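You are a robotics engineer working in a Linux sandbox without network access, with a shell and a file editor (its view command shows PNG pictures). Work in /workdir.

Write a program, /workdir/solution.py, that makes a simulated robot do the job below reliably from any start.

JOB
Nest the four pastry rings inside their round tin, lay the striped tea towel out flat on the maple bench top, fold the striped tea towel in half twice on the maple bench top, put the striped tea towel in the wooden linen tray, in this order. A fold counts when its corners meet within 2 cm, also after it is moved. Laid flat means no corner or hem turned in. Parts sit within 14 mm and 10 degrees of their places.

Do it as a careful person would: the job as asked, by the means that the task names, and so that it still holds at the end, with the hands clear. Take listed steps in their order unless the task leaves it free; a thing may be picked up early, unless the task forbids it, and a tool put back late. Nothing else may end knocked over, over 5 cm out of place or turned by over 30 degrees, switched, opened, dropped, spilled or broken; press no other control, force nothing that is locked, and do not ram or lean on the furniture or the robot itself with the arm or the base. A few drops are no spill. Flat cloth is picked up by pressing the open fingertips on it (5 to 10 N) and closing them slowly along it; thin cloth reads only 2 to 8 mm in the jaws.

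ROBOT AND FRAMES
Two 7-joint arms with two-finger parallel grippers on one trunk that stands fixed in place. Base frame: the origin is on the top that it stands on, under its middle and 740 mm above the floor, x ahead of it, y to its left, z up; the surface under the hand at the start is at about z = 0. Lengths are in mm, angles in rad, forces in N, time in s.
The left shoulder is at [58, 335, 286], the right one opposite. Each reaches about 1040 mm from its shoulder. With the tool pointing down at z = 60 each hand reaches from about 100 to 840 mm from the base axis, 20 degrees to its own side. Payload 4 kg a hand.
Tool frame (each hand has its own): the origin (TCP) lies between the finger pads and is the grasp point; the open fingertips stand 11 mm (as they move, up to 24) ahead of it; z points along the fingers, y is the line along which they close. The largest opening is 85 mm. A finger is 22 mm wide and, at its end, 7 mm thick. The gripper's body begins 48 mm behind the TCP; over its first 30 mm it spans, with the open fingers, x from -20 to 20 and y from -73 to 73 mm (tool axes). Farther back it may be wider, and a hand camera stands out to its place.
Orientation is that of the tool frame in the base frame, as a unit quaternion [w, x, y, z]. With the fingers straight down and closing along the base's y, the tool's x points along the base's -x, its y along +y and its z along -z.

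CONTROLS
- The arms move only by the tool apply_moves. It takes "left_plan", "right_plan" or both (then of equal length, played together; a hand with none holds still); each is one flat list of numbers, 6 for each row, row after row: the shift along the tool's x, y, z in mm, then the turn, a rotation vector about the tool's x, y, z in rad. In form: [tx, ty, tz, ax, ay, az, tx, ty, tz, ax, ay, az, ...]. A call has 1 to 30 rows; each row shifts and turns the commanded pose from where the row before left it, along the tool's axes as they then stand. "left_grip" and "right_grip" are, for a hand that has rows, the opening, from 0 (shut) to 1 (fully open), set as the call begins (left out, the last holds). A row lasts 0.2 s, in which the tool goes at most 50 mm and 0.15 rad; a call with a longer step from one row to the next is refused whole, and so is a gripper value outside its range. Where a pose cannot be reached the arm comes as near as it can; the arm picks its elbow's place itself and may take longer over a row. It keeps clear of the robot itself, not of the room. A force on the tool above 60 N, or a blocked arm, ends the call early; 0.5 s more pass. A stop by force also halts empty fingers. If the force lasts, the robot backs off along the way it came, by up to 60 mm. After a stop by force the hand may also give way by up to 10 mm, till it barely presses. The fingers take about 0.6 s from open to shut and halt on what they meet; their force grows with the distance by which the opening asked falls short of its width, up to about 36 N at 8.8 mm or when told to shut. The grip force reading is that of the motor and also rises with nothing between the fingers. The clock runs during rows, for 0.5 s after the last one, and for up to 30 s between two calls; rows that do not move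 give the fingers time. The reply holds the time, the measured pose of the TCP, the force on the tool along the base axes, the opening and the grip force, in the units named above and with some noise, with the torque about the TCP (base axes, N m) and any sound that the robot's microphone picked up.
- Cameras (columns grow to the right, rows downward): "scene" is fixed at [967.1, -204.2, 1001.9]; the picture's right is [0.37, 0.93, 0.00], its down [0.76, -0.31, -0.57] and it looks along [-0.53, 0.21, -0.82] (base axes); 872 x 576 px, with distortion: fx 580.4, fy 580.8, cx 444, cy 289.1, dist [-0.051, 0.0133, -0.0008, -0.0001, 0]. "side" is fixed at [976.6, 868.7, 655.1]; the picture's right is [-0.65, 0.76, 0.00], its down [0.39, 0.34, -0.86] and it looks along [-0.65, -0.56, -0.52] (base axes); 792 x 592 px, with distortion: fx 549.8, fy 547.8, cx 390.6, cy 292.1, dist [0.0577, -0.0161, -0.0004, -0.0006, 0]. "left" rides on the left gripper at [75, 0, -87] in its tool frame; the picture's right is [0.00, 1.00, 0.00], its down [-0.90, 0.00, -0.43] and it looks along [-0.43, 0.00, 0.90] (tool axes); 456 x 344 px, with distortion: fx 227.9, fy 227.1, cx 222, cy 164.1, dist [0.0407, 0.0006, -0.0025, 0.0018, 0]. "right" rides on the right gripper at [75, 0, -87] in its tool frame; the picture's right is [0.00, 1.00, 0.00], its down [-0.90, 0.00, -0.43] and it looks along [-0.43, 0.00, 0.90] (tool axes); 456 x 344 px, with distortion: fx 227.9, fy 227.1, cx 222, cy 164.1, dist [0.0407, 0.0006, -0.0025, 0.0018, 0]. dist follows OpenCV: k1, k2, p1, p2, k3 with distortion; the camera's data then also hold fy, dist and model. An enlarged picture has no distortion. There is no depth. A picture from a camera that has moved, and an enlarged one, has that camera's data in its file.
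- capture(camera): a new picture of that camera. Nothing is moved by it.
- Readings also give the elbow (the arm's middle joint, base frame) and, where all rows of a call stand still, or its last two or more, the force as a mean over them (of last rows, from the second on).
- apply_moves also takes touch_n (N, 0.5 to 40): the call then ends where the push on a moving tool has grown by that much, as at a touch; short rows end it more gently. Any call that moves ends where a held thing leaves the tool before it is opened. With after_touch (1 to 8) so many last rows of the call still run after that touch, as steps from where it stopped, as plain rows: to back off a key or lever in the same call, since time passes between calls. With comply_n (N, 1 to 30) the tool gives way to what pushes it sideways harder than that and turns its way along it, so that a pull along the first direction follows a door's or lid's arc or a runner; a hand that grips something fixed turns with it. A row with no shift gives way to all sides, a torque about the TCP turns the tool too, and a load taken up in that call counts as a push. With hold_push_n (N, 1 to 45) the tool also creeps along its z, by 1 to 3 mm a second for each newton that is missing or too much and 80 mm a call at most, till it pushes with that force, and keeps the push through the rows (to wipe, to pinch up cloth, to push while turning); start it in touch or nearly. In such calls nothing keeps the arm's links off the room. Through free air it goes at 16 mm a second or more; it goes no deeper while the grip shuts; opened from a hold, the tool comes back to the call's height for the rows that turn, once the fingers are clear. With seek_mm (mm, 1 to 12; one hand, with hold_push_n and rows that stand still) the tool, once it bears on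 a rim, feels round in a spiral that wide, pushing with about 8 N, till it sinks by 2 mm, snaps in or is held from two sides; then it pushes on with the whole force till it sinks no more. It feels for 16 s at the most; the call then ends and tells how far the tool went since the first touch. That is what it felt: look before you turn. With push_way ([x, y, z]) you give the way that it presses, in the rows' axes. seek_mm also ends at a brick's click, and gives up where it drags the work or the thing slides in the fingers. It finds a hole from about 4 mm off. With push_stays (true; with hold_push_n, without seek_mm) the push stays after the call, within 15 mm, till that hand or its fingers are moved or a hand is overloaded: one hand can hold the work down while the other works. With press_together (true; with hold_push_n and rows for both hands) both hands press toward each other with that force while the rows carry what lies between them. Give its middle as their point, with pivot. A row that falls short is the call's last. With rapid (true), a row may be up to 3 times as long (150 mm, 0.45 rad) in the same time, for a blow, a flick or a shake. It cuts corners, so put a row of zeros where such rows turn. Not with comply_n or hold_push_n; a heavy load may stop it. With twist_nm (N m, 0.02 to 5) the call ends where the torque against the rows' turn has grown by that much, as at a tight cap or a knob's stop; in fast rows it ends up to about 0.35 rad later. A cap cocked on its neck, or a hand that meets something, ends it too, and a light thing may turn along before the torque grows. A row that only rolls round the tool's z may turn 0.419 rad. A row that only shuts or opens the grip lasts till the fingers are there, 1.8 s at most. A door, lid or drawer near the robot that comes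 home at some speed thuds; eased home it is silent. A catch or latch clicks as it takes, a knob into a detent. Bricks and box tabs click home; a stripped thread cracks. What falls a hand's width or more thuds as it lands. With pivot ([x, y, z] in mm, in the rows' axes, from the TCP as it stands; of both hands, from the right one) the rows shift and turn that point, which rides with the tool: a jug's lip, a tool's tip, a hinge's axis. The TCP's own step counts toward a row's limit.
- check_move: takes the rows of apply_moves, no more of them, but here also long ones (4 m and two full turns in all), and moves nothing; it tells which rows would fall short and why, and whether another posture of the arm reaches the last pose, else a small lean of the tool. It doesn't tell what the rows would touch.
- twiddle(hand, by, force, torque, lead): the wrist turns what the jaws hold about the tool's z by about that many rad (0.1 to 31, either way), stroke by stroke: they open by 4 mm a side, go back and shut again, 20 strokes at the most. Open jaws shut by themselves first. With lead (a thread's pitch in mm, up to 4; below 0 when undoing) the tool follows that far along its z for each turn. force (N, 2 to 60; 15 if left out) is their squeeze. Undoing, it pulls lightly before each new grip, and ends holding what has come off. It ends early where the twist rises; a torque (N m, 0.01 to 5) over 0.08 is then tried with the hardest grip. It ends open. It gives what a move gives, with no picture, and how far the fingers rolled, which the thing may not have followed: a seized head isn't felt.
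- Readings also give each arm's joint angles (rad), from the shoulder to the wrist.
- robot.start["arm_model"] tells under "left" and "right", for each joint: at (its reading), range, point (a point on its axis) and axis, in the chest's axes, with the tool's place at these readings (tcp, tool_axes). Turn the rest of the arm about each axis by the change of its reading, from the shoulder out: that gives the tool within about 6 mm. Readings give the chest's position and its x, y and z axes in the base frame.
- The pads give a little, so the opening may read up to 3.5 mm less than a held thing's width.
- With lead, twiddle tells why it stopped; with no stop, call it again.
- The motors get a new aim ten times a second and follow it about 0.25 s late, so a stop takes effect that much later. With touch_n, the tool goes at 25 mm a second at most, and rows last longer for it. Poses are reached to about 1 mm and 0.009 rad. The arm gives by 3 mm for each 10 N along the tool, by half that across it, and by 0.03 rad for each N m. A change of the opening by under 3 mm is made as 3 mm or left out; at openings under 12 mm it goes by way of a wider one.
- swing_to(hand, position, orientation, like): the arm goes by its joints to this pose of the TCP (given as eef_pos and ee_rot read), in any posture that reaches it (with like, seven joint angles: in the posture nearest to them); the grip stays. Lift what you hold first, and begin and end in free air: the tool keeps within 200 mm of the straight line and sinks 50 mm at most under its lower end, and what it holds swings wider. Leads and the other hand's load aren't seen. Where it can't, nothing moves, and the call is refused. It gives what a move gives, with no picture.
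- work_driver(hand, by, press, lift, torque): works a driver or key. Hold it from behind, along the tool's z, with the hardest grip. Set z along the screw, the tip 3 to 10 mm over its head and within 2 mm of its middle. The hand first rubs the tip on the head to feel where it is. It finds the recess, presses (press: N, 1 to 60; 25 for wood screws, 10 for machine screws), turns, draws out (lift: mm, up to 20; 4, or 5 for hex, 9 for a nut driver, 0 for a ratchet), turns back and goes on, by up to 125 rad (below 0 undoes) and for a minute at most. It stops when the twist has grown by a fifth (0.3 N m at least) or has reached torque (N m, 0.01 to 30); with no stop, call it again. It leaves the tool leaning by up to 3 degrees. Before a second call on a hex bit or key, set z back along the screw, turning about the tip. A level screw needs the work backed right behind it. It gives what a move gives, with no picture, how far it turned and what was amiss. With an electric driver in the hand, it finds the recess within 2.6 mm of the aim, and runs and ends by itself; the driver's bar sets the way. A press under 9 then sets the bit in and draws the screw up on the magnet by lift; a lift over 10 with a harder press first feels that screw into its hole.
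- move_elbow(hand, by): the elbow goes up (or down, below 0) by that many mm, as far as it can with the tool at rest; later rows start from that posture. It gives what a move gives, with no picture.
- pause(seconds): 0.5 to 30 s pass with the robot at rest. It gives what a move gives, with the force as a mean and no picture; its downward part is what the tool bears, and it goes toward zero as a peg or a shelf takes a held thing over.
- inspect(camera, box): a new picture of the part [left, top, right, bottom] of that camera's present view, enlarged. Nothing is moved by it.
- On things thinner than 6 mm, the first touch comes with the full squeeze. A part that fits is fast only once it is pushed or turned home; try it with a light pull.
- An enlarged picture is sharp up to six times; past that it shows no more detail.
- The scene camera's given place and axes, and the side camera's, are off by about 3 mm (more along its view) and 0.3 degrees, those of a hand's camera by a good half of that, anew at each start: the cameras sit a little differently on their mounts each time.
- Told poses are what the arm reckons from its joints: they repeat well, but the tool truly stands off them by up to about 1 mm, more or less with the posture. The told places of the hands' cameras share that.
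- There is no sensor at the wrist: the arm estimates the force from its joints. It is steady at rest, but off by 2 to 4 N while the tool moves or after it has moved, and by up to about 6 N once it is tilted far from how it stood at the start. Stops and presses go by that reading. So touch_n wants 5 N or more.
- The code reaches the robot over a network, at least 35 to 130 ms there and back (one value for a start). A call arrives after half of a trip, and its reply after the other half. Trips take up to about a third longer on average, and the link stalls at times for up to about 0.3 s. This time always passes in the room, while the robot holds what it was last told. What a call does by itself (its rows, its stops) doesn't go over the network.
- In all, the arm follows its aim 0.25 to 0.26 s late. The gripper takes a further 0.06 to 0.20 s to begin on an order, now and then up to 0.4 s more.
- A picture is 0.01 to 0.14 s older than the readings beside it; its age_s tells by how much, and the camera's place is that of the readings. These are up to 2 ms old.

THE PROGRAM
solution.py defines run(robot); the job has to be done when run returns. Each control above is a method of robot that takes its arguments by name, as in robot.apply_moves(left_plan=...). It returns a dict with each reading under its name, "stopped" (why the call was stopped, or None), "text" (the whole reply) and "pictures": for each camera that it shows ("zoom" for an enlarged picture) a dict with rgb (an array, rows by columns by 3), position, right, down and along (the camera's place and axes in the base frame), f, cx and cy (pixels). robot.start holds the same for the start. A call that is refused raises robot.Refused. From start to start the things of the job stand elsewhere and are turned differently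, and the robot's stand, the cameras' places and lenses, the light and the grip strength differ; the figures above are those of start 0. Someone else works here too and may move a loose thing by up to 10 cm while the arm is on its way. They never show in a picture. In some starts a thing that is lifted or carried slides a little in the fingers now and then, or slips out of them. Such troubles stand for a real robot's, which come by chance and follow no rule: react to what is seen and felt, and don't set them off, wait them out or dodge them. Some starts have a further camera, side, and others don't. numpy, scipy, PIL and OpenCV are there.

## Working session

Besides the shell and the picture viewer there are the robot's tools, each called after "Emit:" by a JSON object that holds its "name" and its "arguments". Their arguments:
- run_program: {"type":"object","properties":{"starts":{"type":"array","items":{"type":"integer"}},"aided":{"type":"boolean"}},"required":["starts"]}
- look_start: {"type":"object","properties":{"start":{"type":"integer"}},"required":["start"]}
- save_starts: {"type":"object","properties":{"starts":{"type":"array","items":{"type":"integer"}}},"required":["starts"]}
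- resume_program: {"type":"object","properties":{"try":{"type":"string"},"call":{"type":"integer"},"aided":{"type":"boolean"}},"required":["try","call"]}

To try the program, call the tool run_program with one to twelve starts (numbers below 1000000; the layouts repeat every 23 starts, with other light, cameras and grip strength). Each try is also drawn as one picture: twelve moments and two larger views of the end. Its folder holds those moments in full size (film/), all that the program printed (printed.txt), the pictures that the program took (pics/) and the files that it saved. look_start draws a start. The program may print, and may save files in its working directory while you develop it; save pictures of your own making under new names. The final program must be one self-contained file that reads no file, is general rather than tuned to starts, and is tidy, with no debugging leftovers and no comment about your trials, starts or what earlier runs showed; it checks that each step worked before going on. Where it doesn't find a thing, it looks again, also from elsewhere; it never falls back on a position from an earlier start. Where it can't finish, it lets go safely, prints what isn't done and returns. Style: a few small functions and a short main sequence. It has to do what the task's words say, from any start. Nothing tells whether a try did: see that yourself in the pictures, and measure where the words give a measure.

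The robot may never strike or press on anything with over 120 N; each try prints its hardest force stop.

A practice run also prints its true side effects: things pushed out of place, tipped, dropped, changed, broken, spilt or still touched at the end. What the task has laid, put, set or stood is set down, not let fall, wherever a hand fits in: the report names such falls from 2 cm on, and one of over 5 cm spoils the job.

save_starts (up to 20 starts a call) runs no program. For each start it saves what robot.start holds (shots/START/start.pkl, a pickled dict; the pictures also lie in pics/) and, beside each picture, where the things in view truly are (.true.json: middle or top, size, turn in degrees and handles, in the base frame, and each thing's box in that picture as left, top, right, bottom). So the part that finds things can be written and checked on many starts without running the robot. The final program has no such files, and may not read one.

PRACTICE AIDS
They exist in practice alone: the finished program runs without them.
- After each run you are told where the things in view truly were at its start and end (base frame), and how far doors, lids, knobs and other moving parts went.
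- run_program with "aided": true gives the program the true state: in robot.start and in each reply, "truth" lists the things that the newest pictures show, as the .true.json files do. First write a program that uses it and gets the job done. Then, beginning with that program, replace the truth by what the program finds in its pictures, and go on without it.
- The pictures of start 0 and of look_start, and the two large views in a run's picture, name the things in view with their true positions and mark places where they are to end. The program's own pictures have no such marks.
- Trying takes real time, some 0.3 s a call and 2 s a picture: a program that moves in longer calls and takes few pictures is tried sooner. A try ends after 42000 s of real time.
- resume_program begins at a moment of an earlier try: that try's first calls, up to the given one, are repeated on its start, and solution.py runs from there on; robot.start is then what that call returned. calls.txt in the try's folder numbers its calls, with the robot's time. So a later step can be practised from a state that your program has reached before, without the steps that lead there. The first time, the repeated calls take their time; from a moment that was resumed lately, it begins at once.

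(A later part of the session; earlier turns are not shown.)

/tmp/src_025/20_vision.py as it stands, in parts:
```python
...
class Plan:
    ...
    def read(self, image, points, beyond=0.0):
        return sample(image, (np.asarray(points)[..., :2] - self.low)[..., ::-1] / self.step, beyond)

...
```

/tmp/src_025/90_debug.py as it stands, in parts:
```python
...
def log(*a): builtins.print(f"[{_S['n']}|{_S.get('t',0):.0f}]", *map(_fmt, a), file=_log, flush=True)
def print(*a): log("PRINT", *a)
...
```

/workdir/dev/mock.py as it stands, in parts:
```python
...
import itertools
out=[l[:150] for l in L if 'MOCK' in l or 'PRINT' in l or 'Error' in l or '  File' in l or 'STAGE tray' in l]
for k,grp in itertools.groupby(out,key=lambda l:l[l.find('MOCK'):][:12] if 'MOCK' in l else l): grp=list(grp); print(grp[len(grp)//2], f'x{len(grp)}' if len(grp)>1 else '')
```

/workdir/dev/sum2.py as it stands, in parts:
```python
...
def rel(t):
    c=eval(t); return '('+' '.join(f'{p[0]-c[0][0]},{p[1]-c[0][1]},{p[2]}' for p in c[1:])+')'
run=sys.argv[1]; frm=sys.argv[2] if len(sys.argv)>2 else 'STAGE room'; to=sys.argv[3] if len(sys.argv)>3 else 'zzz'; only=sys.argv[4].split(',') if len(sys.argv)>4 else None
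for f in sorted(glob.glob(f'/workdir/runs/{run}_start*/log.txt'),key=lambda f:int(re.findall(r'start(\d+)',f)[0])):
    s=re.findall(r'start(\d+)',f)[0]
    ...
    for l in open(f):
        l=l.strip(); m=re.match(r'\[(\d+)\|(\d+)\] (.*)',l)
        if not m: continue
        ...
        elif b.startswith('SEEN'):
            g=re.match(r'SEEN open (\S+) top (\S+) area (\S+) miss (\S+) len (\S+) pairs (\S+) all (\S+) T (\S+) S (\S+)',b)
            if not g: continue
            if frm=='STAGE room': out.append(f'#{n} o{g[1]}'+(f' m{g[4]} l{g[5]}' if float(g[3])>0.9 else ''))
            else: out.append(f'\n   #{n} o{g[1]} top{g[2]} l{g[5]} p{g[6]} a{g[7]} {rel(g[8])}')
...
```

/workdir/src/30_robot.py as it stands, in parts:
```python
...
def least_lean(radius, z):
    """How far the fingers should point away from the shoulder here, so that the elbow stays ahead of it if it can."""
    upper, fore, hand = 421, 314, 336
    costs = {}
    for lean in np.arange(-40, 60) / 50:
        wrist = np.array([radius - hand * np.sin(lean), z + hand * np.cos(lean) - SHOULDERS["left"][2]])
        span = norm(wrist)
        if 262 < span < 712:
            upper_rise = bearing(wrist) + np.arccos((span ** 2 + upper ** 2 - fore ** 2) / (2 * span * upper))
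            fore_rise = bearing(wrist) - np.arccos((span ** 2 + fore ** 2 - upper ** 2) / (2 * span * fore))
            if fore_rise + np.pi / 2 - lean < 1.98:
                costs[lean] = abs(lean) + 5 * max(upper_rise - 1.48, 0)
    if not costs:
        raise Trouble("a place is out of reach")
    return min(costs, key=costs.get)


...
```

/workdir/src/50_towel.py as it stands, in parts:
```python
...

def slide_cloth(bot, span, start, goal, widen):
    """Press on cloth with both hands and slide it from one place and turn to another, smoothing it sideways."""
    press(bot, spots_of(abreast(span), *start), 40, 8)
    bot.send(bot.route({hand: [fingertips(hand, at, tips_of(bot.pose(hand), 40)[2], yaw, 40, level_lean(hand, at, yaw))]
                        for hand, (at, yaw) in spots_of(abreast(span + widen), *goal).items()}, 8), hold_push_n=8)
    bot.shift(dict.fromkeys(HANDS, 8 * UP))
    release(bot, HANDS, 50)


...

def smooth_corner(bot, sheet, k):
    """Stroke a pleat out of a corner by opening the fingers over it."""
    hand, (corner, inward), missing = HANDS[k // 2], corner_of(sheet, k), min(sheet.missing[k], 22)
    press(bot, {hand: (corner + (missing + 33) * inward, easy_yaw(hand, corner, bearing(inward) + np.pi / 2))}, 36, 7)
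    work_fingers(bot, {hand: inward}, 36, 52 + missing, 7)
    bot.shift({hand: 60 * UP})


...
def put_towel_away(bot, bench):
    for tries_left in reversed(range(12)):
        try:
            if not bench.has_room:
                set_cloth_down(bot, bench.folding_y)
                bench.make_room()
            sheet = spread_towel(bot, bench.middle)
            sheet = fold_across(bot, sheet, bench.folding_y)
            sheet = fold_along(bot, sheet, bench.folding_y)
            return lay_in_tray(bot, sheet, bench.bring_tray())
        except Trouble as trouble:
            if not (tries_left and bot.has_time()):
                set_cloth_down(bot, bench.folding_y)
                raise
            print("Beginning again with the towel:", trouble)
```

Emit:
{"name": "run_program", "arguments": {"starts": [0,1,3,4,5,7,9,16,18,19,21,22], "aided": true}}

```text
start 0: the program ran to its end; ended at 931 s after 578 calls; force stops 0; side effects: none; picture: runs/029_start0/film.png
truly, at the start (base frame, mm): shallow round tin middle [479.0, 573.0, 17.0], turned -174.0 degrees; red pastry ring middle [385.0, 536.0, 24.0], turned 173.0 degrees; yellow pastry ring middle [321.0, 442.0, 24.0], turned -51.0 degrees; green pastry ring middle [510.0, 436.0, 24.0], turned 55.0 degrees; blue pastry ring middle [417.0, 372.0, 21.0], turned 25.0 degrees; striped tea towel middle [318.0, 198.0, 26.0], its own corners [[311.0, 229.0, 1.0], [217.0, 121.0, 1.0], [327.0, 126.0, 35.0], [450.0, 309.0, 1.0]], 20% lying open; maple bench top top [182.0, 130.0, 0.0], turned 90.0 degrees; wooden linen tray top [341.0, -292.0, 6.0], turned 97.0 degrees; long drying board middle [372.0, 478.0, 5.0], turned 96.0 degrees; wooden linen tray middle [341.0, -292.0,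 15.0], turned 97.0 degrees
truly, at the end (base frame, mm): shallow round tin middle [480.0, 573.0, 17.0], turned -174.0 degrees; red pastry ring middle [479.0, 572.0, 27.0], turned 144.0 degrees; yellow pastry ring middle [479.0, 572.0, 27.0], turned -44.0 degrees; green pastry ring middle [480.0, 574.0, 27.0], turned 72.0 degrees; blue pastry ring middle [480.0, 573.0, 27.0], turned -33.0 degrees; striped tea towel middle [399.0, 72.0, 15.0], its own corners [[329.0, -39.0, 1.0], [402.0, 131.0, 29.0], [258.0, 40.0, 1.0], [323.0, -81.0, 11.0]], 26% lying open; maple bench top top [182.0, 130.0, 0.0], turned 90.0 degrees; wooden linen tray top [344.0, -292.0, 6.0], turned 96.0 degrees; wooden linen tray middle [344.0, -292.0, 15.0], turned 96.0 degrees; long drying board middle [372.0, 478.0, 5.0], turned 96.0 degrees

start 1: the program ran to its end; ended at 974 s after 606 calls; force stops 0; side effects: none; picture: runs/029_start1/film.png
truly, at the start (base frame, mm): shallow round tin middle [518.0, 488.0, 17.0], turned 147.0 degrees; red pastry ring middle [370.0, 529.0, 24.0], turned 11.0 degrees; yellow pastry ring middle [309.0, 411.0, 24.0], turned 172.0 degrees; green pastry ring middle [310.0, 553.0, 24.0], turned -88.0 degrees; blue pastry ring middle [399.0, 414.0, 24.0], turned -109.0 degrees; striped tea towel middle [364.0, 185.0, 26.0], its own corners [[383.0, 225.0, 1.0], [260.0, 119.0, 1.0], [357.0, 111.0, 21.0], [504.0, 287.0, 2.0]], 19% lying open; maple bench top top [182.0, 130.0, 0.0], turned 90.0 degrees; wooden linen tray top [284.0, -146.0, 6.0], turned 82.0 degrees; long drying board middle [401.0, 508.0, 5.0], turned 92.0 degrees; wooden linen tray middle [284.0, -146.0, 15.0], turned 82.0 degrees
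truly, at the end (base frame, mm): shallow round tin middle [518.0, 488.0, 17.0], turned 147.0 degrees; red pastry ring middle [518.0, 487.0, 27.0], turned 35.0 degrees; yellow pastry ring middle [518.0, 487.0, 27.0], turned 173.0 degrees; green pastry ring middle [518.0, 487.0, 27.0], turned -111.0 degrees; blue pastry ring middle [518.0, 488.0, 27.0], turned -134.0 degrees; striped tea towel middle [405.0, 156.0, 3.0], its own corners [[235.0, 379.0, 1.0], [272.0, -15.0, 1.0], [553.0, -79.0, 6.0], [560.0, 378.0, 10.0]], 89% lying open; maple bench top top [182.0, 130.0, 0.0], turned 90.0 degrees; wooden linen tray top [286.0, -149.0, 6.0], turned 82.0 degrees; long drying board middle [401.0, 508.0, 5.0], turned 92.0 degrees; wooden linen tray middle [286.0, -149.0, 15.0], turned 82.0 degrees
truly, parts that move: small pan clasp turns from 0 (shut) to 90 (open) degrees: 90 at the start, 90 to 90 on the way, 90 at the end; cream bakery box lid flap turns from 90 (shut) to 0 (open) degrees: 0 at the start, 0 to 0 on the way, 0 at the end; cream bakery box right lid wing turns from 90 (shut) to 0 (open) degrees: 0 at the start, 0 to 0 on the way, 0 at the end; cream bakery box lid turns from 90 (shut) to 0 (open) degrees: 0 at the start, 0 to 0 on the way, 0 at the end; cream bakery box left lid wing turns from 90 (shut) to 0 (open) degrees: 0 at the start, 0 to 0 on the way, 0 at the end; cream bakery box right back ear turns from 90 (shut) to 0 (open) degrees: 0 at the start, 0 to 0 on the way, 0 at the end; cream bakery box right front ear turns from 90 (shut) to 0 (open) degrees: -0 at the start, -0 to -0 on the way, -0 at the end; cream bakery box right side turns from 90 (shut) to 0 (open) degrees: 0 at the start, 0 to 0 on the way, 0 at the end

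start 3: the program ran to its end; ended at 851 s after 544 calls; force stops 0; side effects: none; picture: runs/029_start3/film.png
truly, at the start (base frame, mm): shallow round tin middle [533.0, 329.0, 17.0], turned 106.0 degrees; red pastry ring middle [485.0, 396.0, 24.0], turned -169.0 degrees; yellow pastry ring middle [331.0, 336.0, 24.0], turned -83.0 degrees; green pastry ring middle [509.0, 477.0, 24.0], turned 119.0 degrees; blue pastry ring middle [433.0, 296.0, 22.0], turned -126.0 degrees; striped tea towel middle [380.0, 98.0, 22.0], its own corners [[372.0, 127.0, 1.0], [280.0, 16.0, 1.0], [387.0, 29.0, 32.0], [499.0, 230.0, 2.0]], 21% lying open; maple bench top top [182.0, 30.0, 0.0], turned 90.0 degrees; wooden linen tray top [332.0, -360.0, 6.0], turned 77.0 degrees; long drying board middle [419.0, 397.0, 5.0], turned 97.0 degrees
truly, at the end (base frame, mm): shallow round tin middle [527.0, 326.0, 17.0], turned 105.0 degrees; red pastry ring middle [527.0, 326.0, 27.0], turned -104.0 degrees; yellow pastry ring middle [526.0, 325.0, 27.0], turned -84.0 degrees; green pastry ring middle [526.0, 326.0, 27.0], turned 100.0 degrees; blue pastry ring middle [526.0, 326.0, 27.0], turned 149.0 degrees; striped tea towel middle [494.0, 33.0, -12.0], its own corners [[316.0, 253.0, 5.0], [371.0, -218.0, 5.0], [596.0, -173.0, -110.0], [588.0, 274.0, -55.0]], 76% lying open; maple bench top top [182.0, 30.0, 0.0], turned 90.0 degrees; wooden linen tray top [334.0, -360.0, 6.0], turned 76.0 degrees; wooden linen tray middle [334.0, -360.0, 15.0], turned 76.0 degrees; long drying board middle [413.0, 392.0, 5.0], turned 97.0 degrees
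truly, parts that move: small pan clasp turns from 0 (shut) to 90 (open) degrees: 90 at the start, 90 to 90 on the way, 90 at the end; cream bakery box lid flap turns from 90 (shut) to 0 (open) degrees: 0 at the start, 0 to 0 on the way, 0 at the end; cream bakery box right lid wing turns from 90 (shut) to 0 (open) degrees: 0 at the start, 0 to 0 on the way, 0 at the end; cream bakery box lid turns from 90 (shut) to 0 (open) degrees: 0 at the start, 0 to 0 on the way, 0 at the end; cream bakery box right back ear turns from 90 (shut) to 0 (open) degrees: 0 at the start, 0 to 0 on the way, 0 at the end; cream bakery box right front ear turns from 90 (shut) to 0 (open) degrees: -0 at the start, -0 to -0 on the way, -0 at the end; cream bakery box inner wall turns from 90 (shut) to 0 (open) degrees: 0 at the start, 0 to 0 on the way, 0 at the end; cream bakery box wall top turns from 90 (shut) to 0 (open) degrees: -0 at the start, -0 to -0 on the way, -0 at the end

start 4: the program ran to its end; ended at 913 s after 549 calls; force stops 0; side effects: none; picture: runs/029_start4/film.png
truly, at the start (base frame, mm): shallow round tin middle [491.0, 571.0, 17.0], turned -113.0 degrees; red pastry ring middle [337.0, 591.0, 24.0], turned 91.0 degrees; yellow pastry ring middle [435.0, 313.0, 14.0], turned -169.0 degrees; green pastry ring middle [285.0, 456.0, 24.0], turned 48.0 degrees; blue pastry ring middle [372.0, 468.0, 24.0], turned -177.0 degrees; striped tea towel middle [410.0, 94.0, 22.0], its own corners [[411.0, 135.0, 1.0], [314.0, 7.0, 1.0], [442.0, 38.0, 35.0], [549.0, 206.0, 2.0]], 20% lying open; maple bench top top [182.0, 130.0, 0.0], turned 90.0 degrees; wooden linen tray top [347.0, -270.0, 6.0], turned 105.0 degrees; long drying board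 middle [402.0, 500.0, 5.0], turned 90.0 degrees; wooden linen tray middle [347.0, -270.0, 15.0], turned 105.0 degrees
truly, at the end (base frame, mm): shallow round tin middle [491.0, 571.0, 17.0], turned -113.0 degrees; red pastry ring middle [491.0, 571.0, 27.0], turned 77.0 degrees; yellow pastry ring middle [492.0, 570.0, 27.0], turned -137.0 degrees; green pastry ring middle [492.0, 571.0, 27.0], turned 48.0 degrees; blue pastry ring middle [492.0, 571.0, 27.0], turned -172.0 degrees; striped tea towel middle [449.0, 123.0, 11.0], its own corners [[497.0, 328.0, 3.0], [379.0, 269.0, 2.0], [430.0, 79.0, 1.0], [406.0, 85.0, 2.0]], 33% lying open; maple bench top top [182.0, 130.0, 0.0], turned 90.0 degrees; wooden linen tray top [349.0, -273.0, 6.0], turned 104.0 degrees; wooden linen tray middle [349.0, -273.0, 15.0], turned 104.0 degrees; long drying board middle [402.0, 500.0, 5.0], turned 90.0 degrees

start 5: the program ran to its end; ended at 836 s after 516 calls; force stops 0; side effects: none; picture: runs/029_start5/film.png
truly, at the start (base frame, mm): shallow round tin middle [483.0, 432.0, 17.0], turned -108.0 degrees; red pastry ring middle [486.0, 353.0, 24.0], turned 164.0 degrees; yellow pastry ring middle [341.0, 401.0, 24.0], turned 30.0 degrees; green pastry ring middle [360.0, 476.0, 24.0], turned 65.0 degrees; blue pastry ring middle [407.0, 302.0, 20.0], turned 65.0 degrees; striped tea towel middle [395.0, 109.0, 22.0], its own corners [[381.0, 131.0, 1.0], [287.0, 35.0, 1.0], [411.0, 46.0, 33.0], [539.0, 222.0, 2.0]], 22% lying open; maple bench top top [182.0, 80.0, 0.0], turned 90.0 degrees; wooden linen tray top [371.0, -344.0, 6.0], turned 90.0 degrees; long drying board middle [418.0, 418.0, 5.0], turned 91.0 degrees;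 wooden linen tray middle [371.0, -344.0, 15.0], turned 90.0 degrees
truly, at the end (base frame, mm): shallow round tin middle [483.0, 432.0, 17.0], turned -108.0 degrees; red pastry ring middle [483.0, 432.0, 27.0], turned 107.0 degrees; yellow pastry ring middle [483.0, 431.0, 27.0], turned -8.0 degrees; green pastry ring middle [484.0, 432.0, 27.0], turned 52.0 degrees; blue pastry ring middle [483.0, 433.0, 27.0], turned 2.0 degrees; striped tea towel middle [397.0, 65.0, 1.0], its own corners [[564.0, 300.0, 4.0], [562.0, -166.0, 1.0], [231.0, -168.0, 13.0], [231.0, 296.0, 5.0]], 99% lying open; maple bench top top [182.0, 80.0, 0.0], turned 90.0 degrees; wooden linen tray top [371.0, -344.0, 6.0], turned 90.0 degrees; wooden linen tray middle [371.0, -344.0, 15.0], turned 90.0 degrees; long drying board middle [418.0, 418.0, 5.0], turned 91.0 degrees

start 7: the program ran to its end; ended at 924 s after 573 calls; force stops 0; side effects: none; picture: runs/029_start7/film.png
truly, at the start (base frame, mm): shallow round tin middle [503.0, 343.0, 17.0], turned 96.0 degrees; red pastry ring middle [461.0, 523.0, 15.0], turned -1.0 degrees; yellow pastry ring middle [435.0, 196.0, 14.0], turned -126.0 degrees; green pastry ring middle [376.0, 483.0, 24.0], turned -85.0 degrees; blue pastry ring middle [379.0, 396.0, 24.0], turned -111.0 degrees; striped tea towel middle [338.0, -10.0, 24.0], its own corners [[323.0, 20.0, 1.0], [244.0, -87.0, 1.0], [351.0, -76.0, 23.0], [467.0, 91.0, 1.0]], 19% lying open; maple bench top top [182.0, 30.0, 0.0], turned 90.0 degrees; wooden linen tray top [329.0, -374.0, 6.0], turned 71.0 degrees; long drying board middle [402.0, 400.0, 5.0], turned 90.0 degrees
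truly, at the end (base frame, mm): shallow round tin middle [503.0, 343.0, 17.0], turned 96.0 degrees; red pastry ring middle [503.0, 343.0, 27.0], turned -180.0 degrees; yellow pastry ring middle [503.0, 342.0, 27.0], turned -105.0 degrees; green pastry ring middle [503.0, 343.0, 27.0], turned -139.0 degrees; blue pastry ring middle [504.0, 343.0, 27.0], turned -136.0 degrees; striped tea towel middle [398.0, 64.0, 13.0], its own corners [[311.0, 168.0, 10.0], [561.0, -54.0, 7.0], [258.0, 22.0, 2.0], [458.0, 109.0, 32.0]], 40% lying open; maple bench top top [182.0, 30.0, 0.0], turned 90.0 degrees; wooden linen tray top [330.0, -373.0, 6.0], turned 70.0 degrees; wooden linen tray middle [330.0, -373.0, 15.0], turned 70.0 degrees; long drying board middle [402.0, 400.0, 5.0], turned 90.0 degrees

start 9: the program ran to its end; ended at 858 s after 543 calls; force stops 0; side effects: none; picture: runs/029_start9/film.png
truly, at the start (base frame, mm): shallow round tin middle [503.0, 492.0, 17.0], turned 26.0 degrees; red pastry ring middle [524.0, 357.0, 24.0], turned -87.0 degrees; yellow pastry ring middle [398.0, 257.0, 14.0], turned -42.0 degrees; green pastry ring middle [308.0, 472.0, 24.0], turned -19.0 degrees; blue pastry ring middle [450.0, 366.0, 24.0], turned 142.0 degrees; striped tea towel middle [406.0, 64.0, 21.0], its own corners [[397.0, 95.0, 1.0], [304.0, -20.0, 1.0], [418.0, -6.0, 26.0], [551.0, 177.0, 2.0]], 21% lying open; maple bench top top [182.0, 30.0, 0.0], turned 90.0 degrees; wooden linen tray top [328.0, -384.0, 6.0], turned 76.0 degrees; long drying board middle [398.0, 395.0, 5.0], turned 100.0 degrees
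truly, at the end (base frame, mm): shallow round tin middle [503.0, 493.0, 17.0], turned 26.0 degrees; red pastry ring middle [503.0, 493.0, 27.0], turned -71.0 degrees; yellow pastry ring middle [503.0, 492.0, 27.0], turned -2.0 degrees; green pastry ring middle [503.0, 492.0, 27.0], turned -28.0 degrees; blue pastry ring middle [504.0, 492.0, 27.0], turned 156.0 degrees; striped tea towel middle [386.0, 8.0, 3.0], its own corners [[281.0, -217.0, 1.0], [238.0, 249.0, 1.0], [573.0, 224.0, 1.0], [514.0, -238.0, 5.0]], 88% lying open; maple bench top top [182.0, 30.0, 0.0], turned 90.0 degrees; wooden linen tray top [332.0, -384.0, 6.0], turned 76.0 degrees; wooden linen tray middle [332.0, -384.0, 15.0], turned 76.0 degrees; long drying board middle [399.0, 395.0, 5.0], turned 100.0 degrees
truly, parts that move: cream bakery box right lid wing turns from 90 (shut) to 0 (open) degrees: 0 at the start, 0 to 0 on the way, 0 at the end; cream bakery box right back ear turns from 90 (shut) to 0 (open) degrees: 0 at the start, 0 to 0 on the way, 0 at the end; cream bakery box right front ear turns from 90 (shut) to 0 (open) degrees: -0 at the start, -0 to -0 on the way, -0 at the end; cream bakery box right side turns from 90 (shut) to 0 (open) degrees: 0 at the start, 0 to 0 on the way, 0 at the end

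start 16: the program ran to its end; ended at 939 s after 590 calls; force stops 0; side effects: none; picture: runs/029_start16/film.png
truly, at the start (base frame, mm): shallow round tin middle [441.0, 631.0, 17.0], turned -177.0 degrees; red pastry ring middle [464.0, 482.0, 24.0], turned 76.0 degrees; yellow pastry ring middle [342.0, 415.0, 20.0], turned 106.0 degrees; green pastry ring middle [294.0, 567.0, 24.0], turned -79.0 degrees; blue pastry ring middle [395.0, 489.0, 24.0], turned -79.0 degrees; striped tea towel middle [323.0, 188.0, 23.0], its own corners [[332.0, 223.0, 1.0], [259.0, 82.0, 2.0], [349.0, 130.0, 31.0], [436.0, 328.0, 2.0]], 20% lying open; maple bench top top [182.0, 180.0, 0.0], turned 90.0 degrees; wooden linen tray top [360.0, -210.0, 6.0], turned 102.0 degrees; long drying board middle [391.0, 537.0, 5.0], turned 101.0 degrees; wooden linen tray middle [360.0, -210.0, 15.0], turned 102.0 degrees
truly, at the end (base frame, mm): shallow round tin middle [441.0, 631.0, 17.0], turned -177.0 degrees; red pastry ring middle [440.0, 632.0, 27.0], turned 109.0 degrees; yellow pastry ring middle [440.0, 632.0, 27.0], turned 128.0 degrees; green pastry ring middle [440.0, 633.0, 27.0], turned -86.0 degrees; blue pastry ring middle [441.0, 632.0, 27.0], turned -66.0 degrees; striped tea towel middle [392.0, 151.0, 2.0], its own corners [[557.0, 386.0, 4.0], [548.0, -76.0, 1.0], [229.0, -92.0, 4.0], [238.0, 371.0, 18.0]], 96% lying open; maple bench top top [182.0, 180.0, 0.0], turned 90.0 degrees; wooden linen tray top [360.0, -213.0, 6.0], turned 102.0 degrees; long drying board middle [391.0, 537.0, 5.0], turned 101.0 degrees; wooden linen tray middle [360.0, -213.0, 15.0], turned 102.0 degrees
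truly, parts that move: small pan clasp turns from 0 (shut) to 90 (open) degrees: 90 at the start, 90 to 90 on the way, 90 at the end; cream bakery box right lid wing turns from 90 (shut) to 0 (open) degrees: 0 at the start, 0 to 0 on the way, 0 at the end; cream bakery box lid flap turns from 90 (shut) to 0 (open) degrees: 0 at the start, 0 to 0 on the way, 0 at the end; cream bakery box lid turns from 90 (shut) to 0 (open) degrees: 0 at the start, 0 to 0 on the way, 0 at the end; cream bakery box right back ear turns from 90 (shut) to 0 (open) degrees: 0 at the start, 0 to 0 on the way, 0 at the end; cream bakery box right front ear turns from 90 (shut) to 0 (open) degrees: -0 at the start, -0 to -0 on the way, -0 at the end; cream bakery box inner wall turns from 90 (shut) to 0 (open) degrees: 0 at the start, 0 to 0 on the way, 0 at the end; cream bakery box wall top turns from 90 (shut) to 0 (open) degrees: -0 at the start, -0 to -0 on the way, -0 at the end

start 18: the program ran to its end; ended at 856 s after 551 calls; force stops 0; side effects: none; picture: runs/029_start18/film.png
truly, at the start (base frame, mm): shallow round tin middle [514.0, 453.0, 17.0], turned -152.0 degrees; red pastry ring middle [389.0, 571.0, 24.0], turned 55.0 degrees; yellow pastry ring middle [414.0, 388.0, 14.0], turned -3.0 degrees; green pastry ring middle [504.0, 603.0, 21.0], turned -45.0 degrees; blue pastry ring middle [405.0, 456.0, 24.0], turned -94.0 degrees; striped tea towel middle [343.0, 176.0, 22.0], its own corners [[353.0, 207.0, 1.0], [237.0, 103.0, 2.0], [345.0, 110.0, 31.0], [495.0, 275.0, 1.0]], 20% lying open; maple bench top top [182.0, 130.0, 0.0], turned 90.0 degrees; wooden linen tray top [337.0, -253.0, 6.0], turned 93.0 degrees; long drying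 board middle [413.0, 504.0, 5.0], turned 86.0 degrees; wooden linen tray middle [337.0, -253.0, 15.0], turned 93.0 degrees
truly, at the end (base frame, mm): shallow round tin middle [514.0, 453.0, 17.0], turned -152.0 degrees; red pastry ring middle [514.0, 453.0, 27.0], turned 34.0 degrees; yellow pastry ring middle [514.0, 453.0, 27.0], turned 93.0 degrees; green pastry ring middle [515.0, 453.0, 27.0], turned -63.0 degrees; blue pastry ring middle [514.0, 454.0, 27.0], turned -107.0 degrees; striped tea towel middle [491.0, 146.0, -7.0], its own corners [[546.0, 347.0, 1.0], [580.0, -74.0, -75.0], [336.0, -88.0, 1.0], [365.0, 355.0, 24.0]], 78% lying open; maple bench top top [182.0, 130.0, 0.0], turned 90.0 degrees; wooden linen tray top [336.0, -257.0, 6.0], turned 94.0 degrees; long drying board middle [413.0, 504.0, 5.0], turned 86.0 degrees; wooden linen tray middle [336.0, -257.0, 15.0], turned 94.0 degrees

start 19: the program ran to its end; ended at 1042 s after 640 calls; force stops 0; side effects: none; picture: runs/029_start19/film.png
truly, at the start (base frame, mm): shallow round tin middle [470.0, 417.0, 17.0], turned 149.0 degrees; red pastry ring middle [379.0, 444.0, 24.0], turned -94.0 degrees; yellow pastry ring middle [420.0, 308.0, 24.0], turned 23.0 degrees; green pastry ring middle [319.0, 489.0, 24.0], turned 44.0 degrees; blue pastry ring middle [332.0, 259.0, 14.0], turned 150.0 degrees; striped tea towel middle [304.0, 80.0, 22.0], its own corners [[316.0, 95.0, 1.0], [234.0, -25.0, 6.0], [315.0, 11.0, 36.0], [430.0, 224.0, 2.0]], 22% lying open; wooden linen tray top [330.0, -404.0, 6.0], turned 84.0 degrees; long drying board middle [381.0, 393.0, 5.0], turned 86.0 degrees
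truly, at the end (base frame, mm): shallow round tin middle [470.0, 417.0, 17.0], turned 149.0 degrees; red pastry ring middle [470.0, 417.0, 27.0], turned -79.0 degrees; yellow pastry ring middle [469.0, 418.0, 27.0], turned 38.0 degrees; green pastry ring middle [470.0, 417.0, 27.0], turned 24.0 degrees; blue pastry ring middle [469.0, 418.0, 27.0], turned 124.0 degrees; striped tea towel middle [402.0, 33.0, 2.0], its own corners [[230.0, -196.0, 11.0], [240.0, 270.0, 1.0], [572.0, 264.0, 1.0], [556.0, -199.0, 1.0]], 98% lying open; maple bench top top [182.0, 30.0, 0.0], turned 90.0 degrees; wooden linen tray top [331.0, -404.0, 6.0], turned 84.0 degrees; wooden linen tray middle [331.0, -404.0, 15.0], turned 84.0 degrees; long drying board middle [381.0, 393.0, 5.0], turned 86.0 degrees

start 21: the program ran to its end; ended at 934 s after 599 calls; force stops 0; side effects: none; picture: runs/029_start21/film.png
truly, at the start (base frame, mm): shallow round tin middle [458.0, 466.0, 17.0], turned -95.0 degrees; red pastry ring middle [383.0, 442.0, 24.0], turned -87.0 degrees; yellow pastry ring middle [346.0, 192.0, 14.0], turned -30.0 degrees; green pastry ring middle [298.0, 436.0, 24.0], turned -87.0 degrees; blue pastry ring middle [436.0, 282.0, 20.0], turned 126.0 degrees; striped tea towel middle [361.0, 32.0, 25.0], its own corners [[361.0, 60.0, 3.0], [263.0, -42.0, 1.0], [363.0, -25.0, 42.0], [490.0, 148.0, 2.0]], 20% lying open; maple bench top top [182.0, 30.0, 0.0], turned 90.0 degrees; wooden linen tray top [333.0, -361.0, 6.0], turned 78.0 degrees; long drying board middle [390.0, 392.0, 5.0], turned 93.0 degrees
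truly, at the end (base frame, mm): shallow round tin middle [458.0, 466.0, 17.0], turned -95.0 degrees; red pastry ring middle [457.0, 466.0, 27.0], turned -88.0 degrees; yellow pastry ring middle [458.0, 466.0, 27.0], turned 15.0 degrees; green pastry ring middle [457.0, 466.0, 27.0], turned -77.0 degrees; blue pastry ring middle [458.0, 467.0, 27.0], turned -118.0 degrees; striped tea towel middle [329.0, -360.0, 10.0], its own corners [[240.0, -241.0, 11.0], [230.0, -264.0, 7.0], [228.0, -272.0, 21.0], [230.0, -274.0, 18.0]], 28% lying open; maple bench top top [182.0, 30.0, 0.0], turned 90.0 degrees; wooden linen tray top [333.0, -356.0, 6.0], turned 78.0 degrees; wooden linen tray middle [333.0, -356.0, 15.0], turned 78.0 degrees; long drying board middle [390.0, 392.0, 5.0], turned 93.0 degrees
truly, parts that move: small pan clasp turns from 0 (shut) to 90 (open) degrees: 90 at the start, 90 to 90 on the way, 90 at the end; cream bakery box lid flap turns from 90 (shut) to 0 (open) degrees: 0 at the start, 0 to 0 on the way, 0 at the end; cream bakery box right lid wing turns from 90 (shut) to 0 (open) degrees: 0 at the start, 0 to 0 on the way, 0 at the end; cream bakery box right back ear turns from 90 (shut) to 0 (open) degrees: 0 at the start, 0 to 0 on the way, 0 at the end; cream bakery box lid turns from 90 (shut) to 0 (open) degrees: 0 at the start, 0 to 0 on the way, 0 at the end; cream bakery box back wall turns from 90 (shut) to 0 (open) degrees: -0 at the start, -0 to -0 on the way, -0 at the end; cream bakery box right side turns from 90 (shut) to 0 (open) degrees: 0 at the start, 0 to 0 on the way, 0 at the end; cream bakery box right front ear turns from 90 (shut) to 0 (open) degrees: -0 at the start, -0 to -0 on the way, -0 at the end

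start 22: the program ran to its end; ended at 911 s after 598 calls; force stops 0; side effects: none; picture: runs/029_start22/film.png
truly, at the start (base frame, mm): shallow round tin middle [508.0, 513.0, 17.0], turned 87.0 degrees; red pastry ring middle [411.0, 540.0, 24.0], turned -99.0 degrees; yellow pastry ring middle [339.0, 469.0, 24.0], turned -70.0 degrees; green pastry ring middle [358.0, 603.0, 21.0], turned 163.0 degrees; blue pastry ring middle [373.0, 383.0, 21.0], turned 68.0 degrees; striped tea towel middle [361.0, 181.0, 24.0], its own corners [[351.0, 211.0, 1.0], [263.0, 95.0, 1.0], [372.0, 109.0, 34.0], [483.0, 313.0, 2.0]], 20% lying open; wooden linen tray top [330.0, -294.0, 6.0], turned 94.0 degrees; long drying board middle [408.0, 490.0, 5.0], turned 81.0 degrees
truly, at the end (base frame, mm): shallow round tin middle [508.0, 513.0, 17.0], turned 88.0 degrees; red pastry ring middle [508.0, 511.0, 27.0], turned -63.0 degrees; yellow pastry ring middle [508.0, 512.0, 27.0], turned -119.0 degrees; green pastry ring middle [509.0, 512.0, 27.0], turned 142.0 degrees; blue pastry ring middle [508.0, 512.0, 27.0], turned 30.0 degrees; striped tea towel middle [435.0, 149.0, 22.0], its own corners [[434.0, 95.0, 24.0], [408.0, 106.0, 16.0], [400.0, 100.0, 17.0], [392.0, 105.0, 16.0]], 11% lying open; maple bench top top [182.0, 130.0, 0.0], turned 90.0 degrees; wooden linen tray top [333.0, -296.0, 6.0], turned 94.0 degrees; wooden linen tray middle [333.0, -296.0, 15.0], turned 94.0 degrees; long drying board middle [408.0, 490.0, 5.0], turned 81.0 degrees
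truly, parts that move: small pan clasp turns from 0 (shut) to 90 (open) degrees: 90 at the start, 90 to 90 on the way, 90 at the end; cream bakery box lid flap turns from 90 (shut) to 0 (open) degrees: 0 at the start, 0 to 0 on the way, 0 at the end; cream bakery box right lid wing turns from 90 (shut) to 0 (open) degrees: 0 at the start, 0 to 0 on the way, 0 at the end; cream bakery box lid turns from 90 (shut) to 0 (open) degrees: 0 at the start, 0 to 0 on the way, 0 at the end; cream bakery box right back ear turns from 90 (shut) to 0 (open) degrees: 0 at the start, 0 to 0 on the way, 0 at the end; cream bakery box right side turns from 90 (shut) to 0 (open) degrees: 0 at the start, 0 to 0 on the way, 0 at the end; cream bakery box back wall turns from 90 (shut) to 0 (open) degrees: -0 at the start, -0 to -0 on the way, -0 at the end; cream bakery box right front ear turns from 90 (shut) to 0 (open) degrees: -0 at the start, -0 to -0 on the way, -0 at the end
```

```bash
cd /workdir; cat > dev/sum3.py <<'EOF'
"""compact story of each try: sum3.py RUN from to [starts]"""
import sys,re,glob
def rel(t):
    c=eval(t); return '('+' '.join(f'{p[0]-c[0][0]},{p[1]-c[0][1]},{p[2]}' for p in c[1:])+')'
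run=sys.argv[1]; frm=sys.argv[2]; to=sys.argv[3]; only=sys.argv[4].split(',') if len(sys.argv)>4 else None
N=dict(spread_towel='',stretch='',slide_cloth='',slide_tray='',nest_rings='',lay_in_tray='',take_long_hem='H',lay_inward='I',lay_outward='O',draw_into_place='D',fold_across='F1',fold_along='F2',move_folded='M',set_cloth_down='down',trailL='tL',trailR='tR')
for f in sorted(glob.glob(f'/workdir/runs/{run}_start*/log.txt'),key=lambda f:int(re.findall(r'start(\d+)',f)[0])):
    s=re.findall(r'start(\d+)',f)[0]
    if only and s not in only: continue
    on=False; out=[]; step=''
    for l in open(f):
        l=l.strip(); m=re.match(r'\[(\d+)\|(\d+)\] (.*)',l)
        if not m:
            if 'Error' in l: out.append(l[:80])
            continue
        n,t,b=m.groups()
        if b.startswith('gap'): out.append(b[4:].replace(' ',''))
        if frm in b: on=True
        if on and to in b: out.append(f'@{t}'); break
        if not on: continue
        if b.startswith('STEP'):
            k=N.get(b[5:],b[5:].replace('smooth_corner','s'))
            if k: out.append('|'+k); step=k
            elif b[5:]=='slide_cloth' and step=='M': out.append('slide')
        elif b.startswith('span'): out.append(b[5:8])
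        elif b.startswith('PINCH'): out.append(re.sub(r'/\d+','',b[6:]).strip().replace('jam','j'))
        elif b.startswith('SEEN'):
            g=re.match(r'SEEN open (\S+) top (\S+) area (\S+) miss (\S+) len (\S+) pairs (\S+) all (\S+) T (\S+) S (\S+)',b)
            if not g or step in('tL','tR','H'): continue
            if step=='F1': out.append(f'#{n} p{g[6]}'); step=''
            elif step in('F2','M'): out.append(f'#{n} A{g[7]}'+(rel(g[8])+f'l{g[5]}' if int(g[7])>16 else ''))
            else: out.append(f'#{n} o{g[1]}'+(f' m{g[4]}' if float(g[3])>0.9 else ''))
        elif b.startswith(('PRINT','CHECK')): out.append('!'+b[6:].replace('Beginning again with the towel: ','')[:60]); step=''
        elif b.startswith('STAGE tray'):
            v=[[float(x) for x in c.split(',')] for c in re.findall(r'\[([-\d.,]+)\]',b)]
            if len(v)>1: out.append(f'OFF{v[0][0]-v[1][0]:.0f},{v[0][1]-v[1][1]:.0f}@{t}')
        elif 'out of reach' in b: out.append('REACH')
        elif b.startswith('real'): out.append(b)
    print(s+':',' '.join(out))
EOF
python3 dev/sum3.py 029 "STAGE room" "STAGE again"
```

```text
0: 70[0,0] |down #148 o0.2 l2.4 |tL r3.5 j 449 |H l2.4 |I 216 #213 o0.45 l3.5 |tL r3.2 426 |H l1.9 |I 387 #276 o0.85 |D #285 o0.93 m[2,2,19,2] |O l2.7 r1.9 392 #304 o0.81 |D #313 o0.98 m[4,3,18,4] |s2 #324 o0.99 m[4,3,14,3] |O l2.4 r0.0 r2.7 j 412 #356 o0.8 |D #365 o1.0 m[6,4,13,6] |s2 #376 o1.0 m[8,3,13,5] l2.4 |tL r2.4 481 |H r2.4 |I 377 #439 o0.96 m[3,6,1,0] |D #448 o0.97 m[7,3,1,6] |O l2.7 r1.9 407 #467 o0.82 |D #476 o0.98 m[8,2,2,5] |F1 l2.4 r2.4 #495 p12,9 |F2 l3.5 r5.9 #516 A44(14,-8,19 12,-19,1 -2,23,1)l[168,239,176,239] |M l4.9 r5.1 #551 A60(-7,-20,22 -13,-12,7 24,29,7)l[193,187,223,166] r1.9 |down !Not done, because the towel did not stay folded in the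 tray: real 2619.35
1: 82[10,-9] |down #132 o0.19 l2.4 |tL r2.8 480 |H l2.0 |I 245 #195 o0.66 l2.4 |tL r4.1 379 |tR l3.6 370 |tL r2.4 423 |H r1.3 r2.0 |I 343 #309 o0.73 l2.4 |tL r4.1 480 |H r2.4 |I 356 #373 o0.81 |D #382 o0.84 |O l3.2 r0.0 r2.0 374 #412 o0.78 |D #421 o0.97 m[3,3,12,2] |s2 #432 o0.97 m[3,4,8,2] |F1 l2.4 r2.4 #451 p23,17 !the corners of the first fold do not meet #453 o0.52 l3.2 |tL r2.4 326 |tR l2.8 288 |tL r3.2 382 |tR l3.2 457 |H l2.0 |I 372 #587 o0.95 m[9,5,13,2] |D |down !Not done, because the towel would not lie flat: towel real 2964.92
3: 62[0,0] |down #133 o0.21 l2.4 |tL r4.3 376 |tR l3.6 375 |tL r2.4 429 |H l2.4 |I 384 #236 o0.57 |O l2.9 r2.4 391 #255 o0.81 |D #264 o1.0 m[11,5,3,5] |s0 #275 o0.99 m[5,4,3,4] |F1 l2.4 r2.4 #294 p10,4 |F2 l4.8 r3.6 #314 A27(2,-2,8 2,14,1 -7,23,1)l[174,248,170,242] !the corners of the second fold do not meet #317 o0.27 l2.9 |tL r2.4 163 |tR l2.4 451 |H l2.4 |I 409 #410 o0.79 |D #419 o0.87 |O l2.4 r0.0 r3.6 !the towel slipped out of the fingers |tL r2.4 481 |H l1.9 |I 393 #494 o0.96 m[3,1,3,0] |D #503 o0.98 m[11,1,6,1] |O l2.4 r0.0 r6.7 411 |down !Not done, because the towel would not lie flat: towel real 2665.29
4: 70[-10,9] |down #133 o0.2 l2.5 |tL r3.2 433 |H r2.0 |I 369 #196 o0.97 m[2,20,1,3] |D #205 o0.98 m[0,3,1,4] |F1 l2.5 r2.5 #224 p7,12 |F2 l3.5 r3.2 j #247 A37(28,-16,1 8,-16,5 -2,5,2)l[168,236,177,232] |M l6.0 r6.8 #282 A33(1,-26,7 -1,-19,15 29,-8,10)l[235,182,224,158] slide !the hands would come too near each other |down #305 o0.27 l2.5 |tL r2.8 336 |tR l2.5 302 |tL r6.8 284 |tR l3.2 282 |down !the towel stays tangled #420 o0.33 l4.8 |tL r3.2 279 |tR l5.2 j 272 |tL r3.2 j 260 |tR l2.0 291 |down |down !Not done, because the towel stays tangled: towel real 2928.20
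5: 82[0,0] |down #124 o0.22 l2.5 |tL r3.6 430 |H r2.5 |I 363 #187 o0.95 m[1,6,1,0] |D #196 o0.99 m[2,4,6,1] |F1 l2.5 r2.5 #215 p8,12 |F2 l3.9 r5.3 #237 A22(1,-3,1 -5,-18,13 -8,-10,1)l[173,260,170,233] !the corners of the second fold do not meet #240 o0.27 l5.3 |tL r3.6 172 |tR l3.6 276 |tL r2.5 471 |H r2.0 |I 394 #358 o0.86 |D #367 o0.89 |O l0.0 r2.5 l2.8 394 #397 o0.71 |D #406 o0.93 m[4,2,4,8] |O l2.5 r2.5 405 #425 o0.77 |D #434 o0.94 m[3,3,3,8] |s3 #445 o0.93 m[4,2,2,2] l2.5 |tL r2.8 480 |H r2.0 |I 380 #507 o0.98 m[0,1,2,3] |D |down !Not done, because the towel would not lie flat: towel real 2513.26
7: 62[10,-9] |down #155 o0.19 l2.3 |tL r2.3 473 |H r2.1 |I 352 #217 o0.97 m[2,6,4,0] |D #226 o0.98 m[2,6,4,3] |F1 l2.3 r2.3 #245 p7,9 |F2 l3.6 r3.6 #265 A36(13,-1,1 15,0,4 -11,24,1)l[163,241,185,239] !the corners of the second fold do not meet #268 o0.27 l4.8 j |tL r3.1 163 |tR l3.1 332 |tL r3.6 268 |tR l2.7 266 |down !the towel stays tangled #390 o0.28 l3.6 |tL r3.1 275 |tR l0.0 l4.0 j 263 |tL r3.6 255 |tR l2.7 422 |H l2.3 |I 281 #546 o0.76 l2.3 |down !Not done, because the towel would not lie flat: towel real 3053.01
9: 70[0,0] |down #133 o0.21 l2.6 |tL r3.5 440 |H r1.9 |I 367 #195 o0.95 m[0,13,7,4] |D #204 o1.0 m[1,4,5,4] |F1 l2.6 r2.6 #223 p4,9 |F2 l3.5 r4.8 #244 A13 |M l7.0 r8.3 #279 A8 slide !the hands would come too near each other |down #302 o0.25 l4.5 |tL r3.5 243 |tR l3.8 431 |H r1.9 |I 322 #395 o0.77 |D #404 o0.81 |O l4.8 r2.9 328 #423 o0.73 |D #432 o0.87 m[5,3,6,3] |O l3.5 r2.9 346 #451 o0.74 |D #460 o0.88 m[5,5,5,5] l2.6 |tL r3.5 472 |H l2.9 |I 375 #524 o0.83 |D |down !Not done, because the towel would not lie flat: towel real 2456.72
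16: 82[-10,9] |down #132 o0.2 l2.8 |tL r3.2 445 |H r2.0 |I 366 #195 o0.96 m[2,4,5,6] |D #204 o0.98 m[2,6,5,6] |F1 l2.4 r2.4 #223 p9,6 |F2 l4.4 r4.0 #245 A31(27,-16,1 15,-18,8 12,-12,1)l[166,243,179,233] !the corners of the second fold do not meet #248 o0.27 l2.8 |tL r3.6 199 |tR l3.2 248 |tL r3.6 271 |tR l3.6 268 |down !the towel stays tangled #368 o0.33 l5.6 |tL r4.8 211 |tR l4.4 221 |tL r4.8 271 |tR l3.6 319 |down !the towel stays tangled #483 o0.3 l3.6 |tL r2.4 292 |tR l3.6 481 |H l2.4 |I 380 #571 o0.94 m[3,15,5,0] |D |down !Not done, because the towel would not lie flat: towel real 3186.78
18: 62[0,0] |down #132 o0.2 l2.5 |tL r2.5 480 |H r1.7 r2.5 |I 353 #205 o0.9 m[1,7,7,2] |D #214 o0.93 m[2,8,1,2] |O l2.5 r2.5 410 #233 o0.84 |D #242 o0.99 m[2,4,0,6] |F1 l2.5 r2.5 #261 p9,10 |F2 l4.8 r3.6 #281 A65(28,-12,1 38,-52,9 34,-39,1)l[178,209,212,233] !the corners of the second fold do not meet #284 o0.29 l3.1 |tL r4.8 j 371 |tR l2.5 371 |tL r2.5 jj 484 |H l2.5 |I 383 #398 o0.96 m[1,6,2,13] |D #407 o0.97 m[5,36,2,28] l2.5 |tL r3.6 481 |H l2.5 |I 374 #471 o0.84 |O l2.0 r2.5 405 #490 o0.8 |D #499 o0.98 m[3,24,7,8] |s1 #510 o1.0 m[1,20,5,8] |O l1.1 r2.5 l2.0 405 |down !Not done, because the towel would not lie flat: towel real 2497.28
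19: 70[10,-9] |down #125 o0.22 l3.0 |tL r4.9 471 |H r1.1 r2.3 |I 353 #199 o0.98 m[2,6,9,8] |D #208 o0.99 m[3,8,7,5] |F1 l2.3 r2.3 #227 p4,3 |F2 l4.6 r4.2 #248 A11 |M l10.3 r12.2 j #284 A22(1,-8,7 -4,-15,12 12,0,10)l[222,173,235,164] slide #298 A19(2,-8,7 -2,-13,12 11,1,10)l[237,172,237,162] OFF7,1@433 @433
21: 82[0,0] |down #150 o0.2 l2.7 |tL r4.1 429 |H r2.4 |I 370 #212 o0.99 m[1,5,2,2] |D #221 o0.99 m[0,11,1,5] |O l2.4 r2.4 401 #240 o0.85 |D #249 o1.0 m[2,3,2,5] |F1 l2.4 r2.4 #268 p9,9 |F2 l3.6 r4.1 #290 A29(2,4,1 -18,-17,6 -16,-7,1)l[158,226,168,251] |M l6.0 r10.9 j #328 A31(-8,-3,7 -30,-5,14 -13,4,7)l[228,172,237,147] slide !the hands would come too near each other |down #351 o0.26 l5.3 |tL r2.7 268 |tR l4.8 j l2.0 474 |H r2.0 |I 343 #456 o0.84 |D #465 o0.92 m[0,2,0,3] |O l1.5 r2.4 l2.7 369 #495 o0.8 |D #504 o0.99 m[0,7,2,5] |F1 l2.4 r2.4 #523 p8,9 |F2 l4.1 r4.1 #545 A32(29,-13,1 19,-14,15 25,-9,10)l[166,242,183,238] |M l10.9 r4.8 #579 A34(-10,-23,7 -12,-30,22 -10,-32,18)l[238,185,235,166] slide |down !Not done, because the hands would come too near each other:  real 2663.33
22: 62[-10,9] |down #124 o0.2 l2.3 |tL r3.1 443 |H r2.0 |I 382 #187 o0.97 m[1,5,2,1] |D #196 o1.0 m[0,5,2,5] |F1 l2.3 r2.3 #215 p10,9 |F2 l3.9 r3.9 #235 A27(16,-2,1 2,-7,2 -9,8,1)l[170,235,175,237] |M l7.4 r6.2 #269 A53(-3,-25,7 -6,8,7 10,26,7)l[231,183,240,131] r2.3 !the towel did not stay folded in the tray |down #299 o0.27 l2.3 |tL r2.7 483 |H r2.3 |I 385 #364 o0.97 m[3,7,2,0] |D #373 o1.0 m[4,3,2,3] |F1 l2.3 r2.3 #392 p12,10 |F2 l3.9 r12.5 jj #416 A153(77,-132,3 63,-115,1 139,-15,1)l[115,263,87,219] !the corners of the second fold do not meet #418 o0.33 l2.3 |tL r3.5 412 |H l2.3 |I 374 #480 o0.8 |D #489 o0.84 |O l2.3 r2.3 401 #508 o0.82 |D #517 o0.98 m[3,6,5,3] |F1 l2.3 r2.7 #536 p7,7 |F2 l3.5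 r8.2 #556 A18(-9,14,2 -16,7,3 -13,1,2)l[168,238,169,230] |M l5.9 r12.1 j |down !Not done, because the fingers did not get hold of the folded real 2614.79
```

```bash
cd /workdir; cat > dev/sum4.py <<'EOF'
import sys,re,glob,numpy as np
def C(b): return np.array(eval(re.findall(r'\[\[.*?\]\]',b)[0]))
def rel(c): return '('+' '.join(f'{p[0]-c[0][0]},{p[1]-c[0][1]}' for p in c[1:])+')'
for f in sorted(glob.glob(f'/workdir/runs/{sys.argv[1]}_start*/log.txt'),key=lambda f:int(re.findall(r'start(\d+)',f)[0])):
    s=re.findall(r'start(\d+)',f)[0]; L=open(f).read().split('\n'); gap=[l.split('gap ')[1].split(' ')[0] for l in L if '] gap' in l]
    for i,l in enumerate(L):
        if 'STEP fold_along' in l:
            pre=[x for x in L[:i] if 'SEEN' in x][-1]; c=C(pre); o=np.argsort(c[:,0]); out=[s,gap[0] if gap else '','pre',f'{c[1][0]-c[0][0]},{c[1][1]-c[0][1]}|{c[2][0]-c[3][0]},{c[2][1]-c[3][1]}']
            for x in L[i+1:]:
                if 'PINCH' in x: out.append(re.sub(r'/\d+','',x.split('PINCH ')[1]).strip())
                if 'STATE hang' in x: c=C(x); out.append('hang z'+str(c[:,2].tolist()).replace(' ','')+rel(c))
                if 'STATE laid' in x: out.append('laid'+rel(C(x)))
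                if 'SEEN' in x: out.append('end'+rel(C(x))+re.findall(r'all (\d+)',x)[0]); break
                if 'PRINT' in x: break
            print(*out)
EOF
python3 dev/sum4.py 029; python3 dev/sum4.py 025
```

```text
0 70 pre 1,-2|0,-9 l3.5 r5.9 hang z[34,49,36,7](-21,-1 6,-17 29,18) laid(13,-7 11,-19 -2,23) end(14,-8 12,-19 -2,23)44
3 62 pre 0,-6|-2,-4 l4.8 r3.6 hang z[46,55,24,26](-6,0 28,6 30,14) laid(1,-1 1,14 -8,23) end(2,-2 2,14 -7,23)27
4 70 pre -6,-3|-5,-10 l3.5 r3.2 jam hang z[20,40,37,22](10,-11 -9,-10 -2,8) laid(28,-16 7,-16 -2,5) end(28,-16 8,-16 -2,5)37
5 82 pre 3,-7|2,-2 l3.9 r5.3 hang z[32,28,43,32](6,-2 -19,-13 -4,-7) laid(1,-3 -8,-19 -10,-12) end(1,-3 -5,-18 -8,-10)22
7 62 pre -3,-3|-3,-8 l3.6 r3.6 hang z[36,41,67,34](7,5 -26,7 -28,28) laid(13,-1 13,0 -12,24) end(13,-1 15,0 -11,24)36
9 70 pre -3,-3|-1,-9 l3.5 r4.8 hang z[34,36,49,40](2,-1 -19,-7 -11,7) laid(8,-2 1,-7 0,6) end(8,-2 1,-7 0,6)13
16 82 pre -5,-6|-2,-4 l4.4 r4.0 hang z[13,32,43,32](6,-9 -20,-15 -13,-7) laid(27,-16 15,-18 12,-12) end(27,-16 15,-18 12,-12)31
18 62 pre -6,-3|-3,-6 l4.8 r3.6 hang z[8,25,60,50](-4,-5 -47,-40 -33,-28) laid(28,-12 39,-52 34,-39) end(28,-12 38,-52 34,-39)65
19 70 pre -2,-3|-1,-3 l4.6 r4.2 hang z[37,37,51,49](15,-4 -16,-1 -14,0) laid(10,-3 -1,2 0,0) end(10,-2 2,0 1,0)11
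21 82 pre -6,-4|-4,-8 l3.6 r4.1 hang z[32,32,43,38](6,4 -46,-8 -29,0) laid(2,3 -18,-18 -16,-8) end(2,4 -18,-17 -16,-7)29
21 82 pre -5,-4|-2,-8 l4.1 r4.1 hang z[11,31,44,42](18,-12 -20,-14 -8,-4) laid(28,-14 17,-14 24,-9) end(29,-13 19,-14 25,-9)32
22 62 pre -8,-2|-5,-8 l3.9 r3.9 hang z[40,46,55,36](11,4 -14,0 -13,10) laid(15,-2 0,-5 -10,8) end(16,-2 2,-7 -9,8)27
22 62 pre 8,-7|8,-6 l3.9 r12.5 jamjam hang z[5,49,21,2](-10,-94 51,-99 128,1) laid(77,-131 63,-115 140,-15) end(77,-132 63,-115 139,-15)153
22 62 pre -1,6|1,7 l3.5 r8.2 hang z[37,33,34,41](0,11 -2,1 -2,-2) laid(-9,14 -16,7 -13,0) end(-9,14 -16,7 -13,1)18
2 [3,2] pre -1,-8|-3,-9 l2.4 r3.2
3 [0,3] pre -3,-7|-2,-7 l4.1 r3.1 hang z[24,36,45,34](1,-6 -41,-17 -31,-11) laid(15,-13 -12,-22 0,-19)
6 [3,2] pre -2,-2|-2,-5 l3.9 r5.3 hang z[33,32,46,34](5,2 -22,0 -14,10) laid(6,-3 1,-3 -1,4)
11 [] pre -5,-5|-4,-7 l4.3 r3.2 hang z[37,40,48,32](6,-4 -28,-2 -18,11) laid(14,-8 -1,-6 -7,10)
12 [0,3] pre -3,-4|-2,-1 l4.3 r2.6
20 [] pre -2,-4|0,-4 l4.4 r5.5 hang z[32,35,45,34](3,-2 -32,1 -25,7) laid(10,-4 2,-5 -3,2)
21 [0,3] pre -3,-4|-1,-6 l4.4 r3.2 hang z[29,33,57,31](11,-4 -29,-2 -9,19) laid(9,-5 7,-6 1,10)
```

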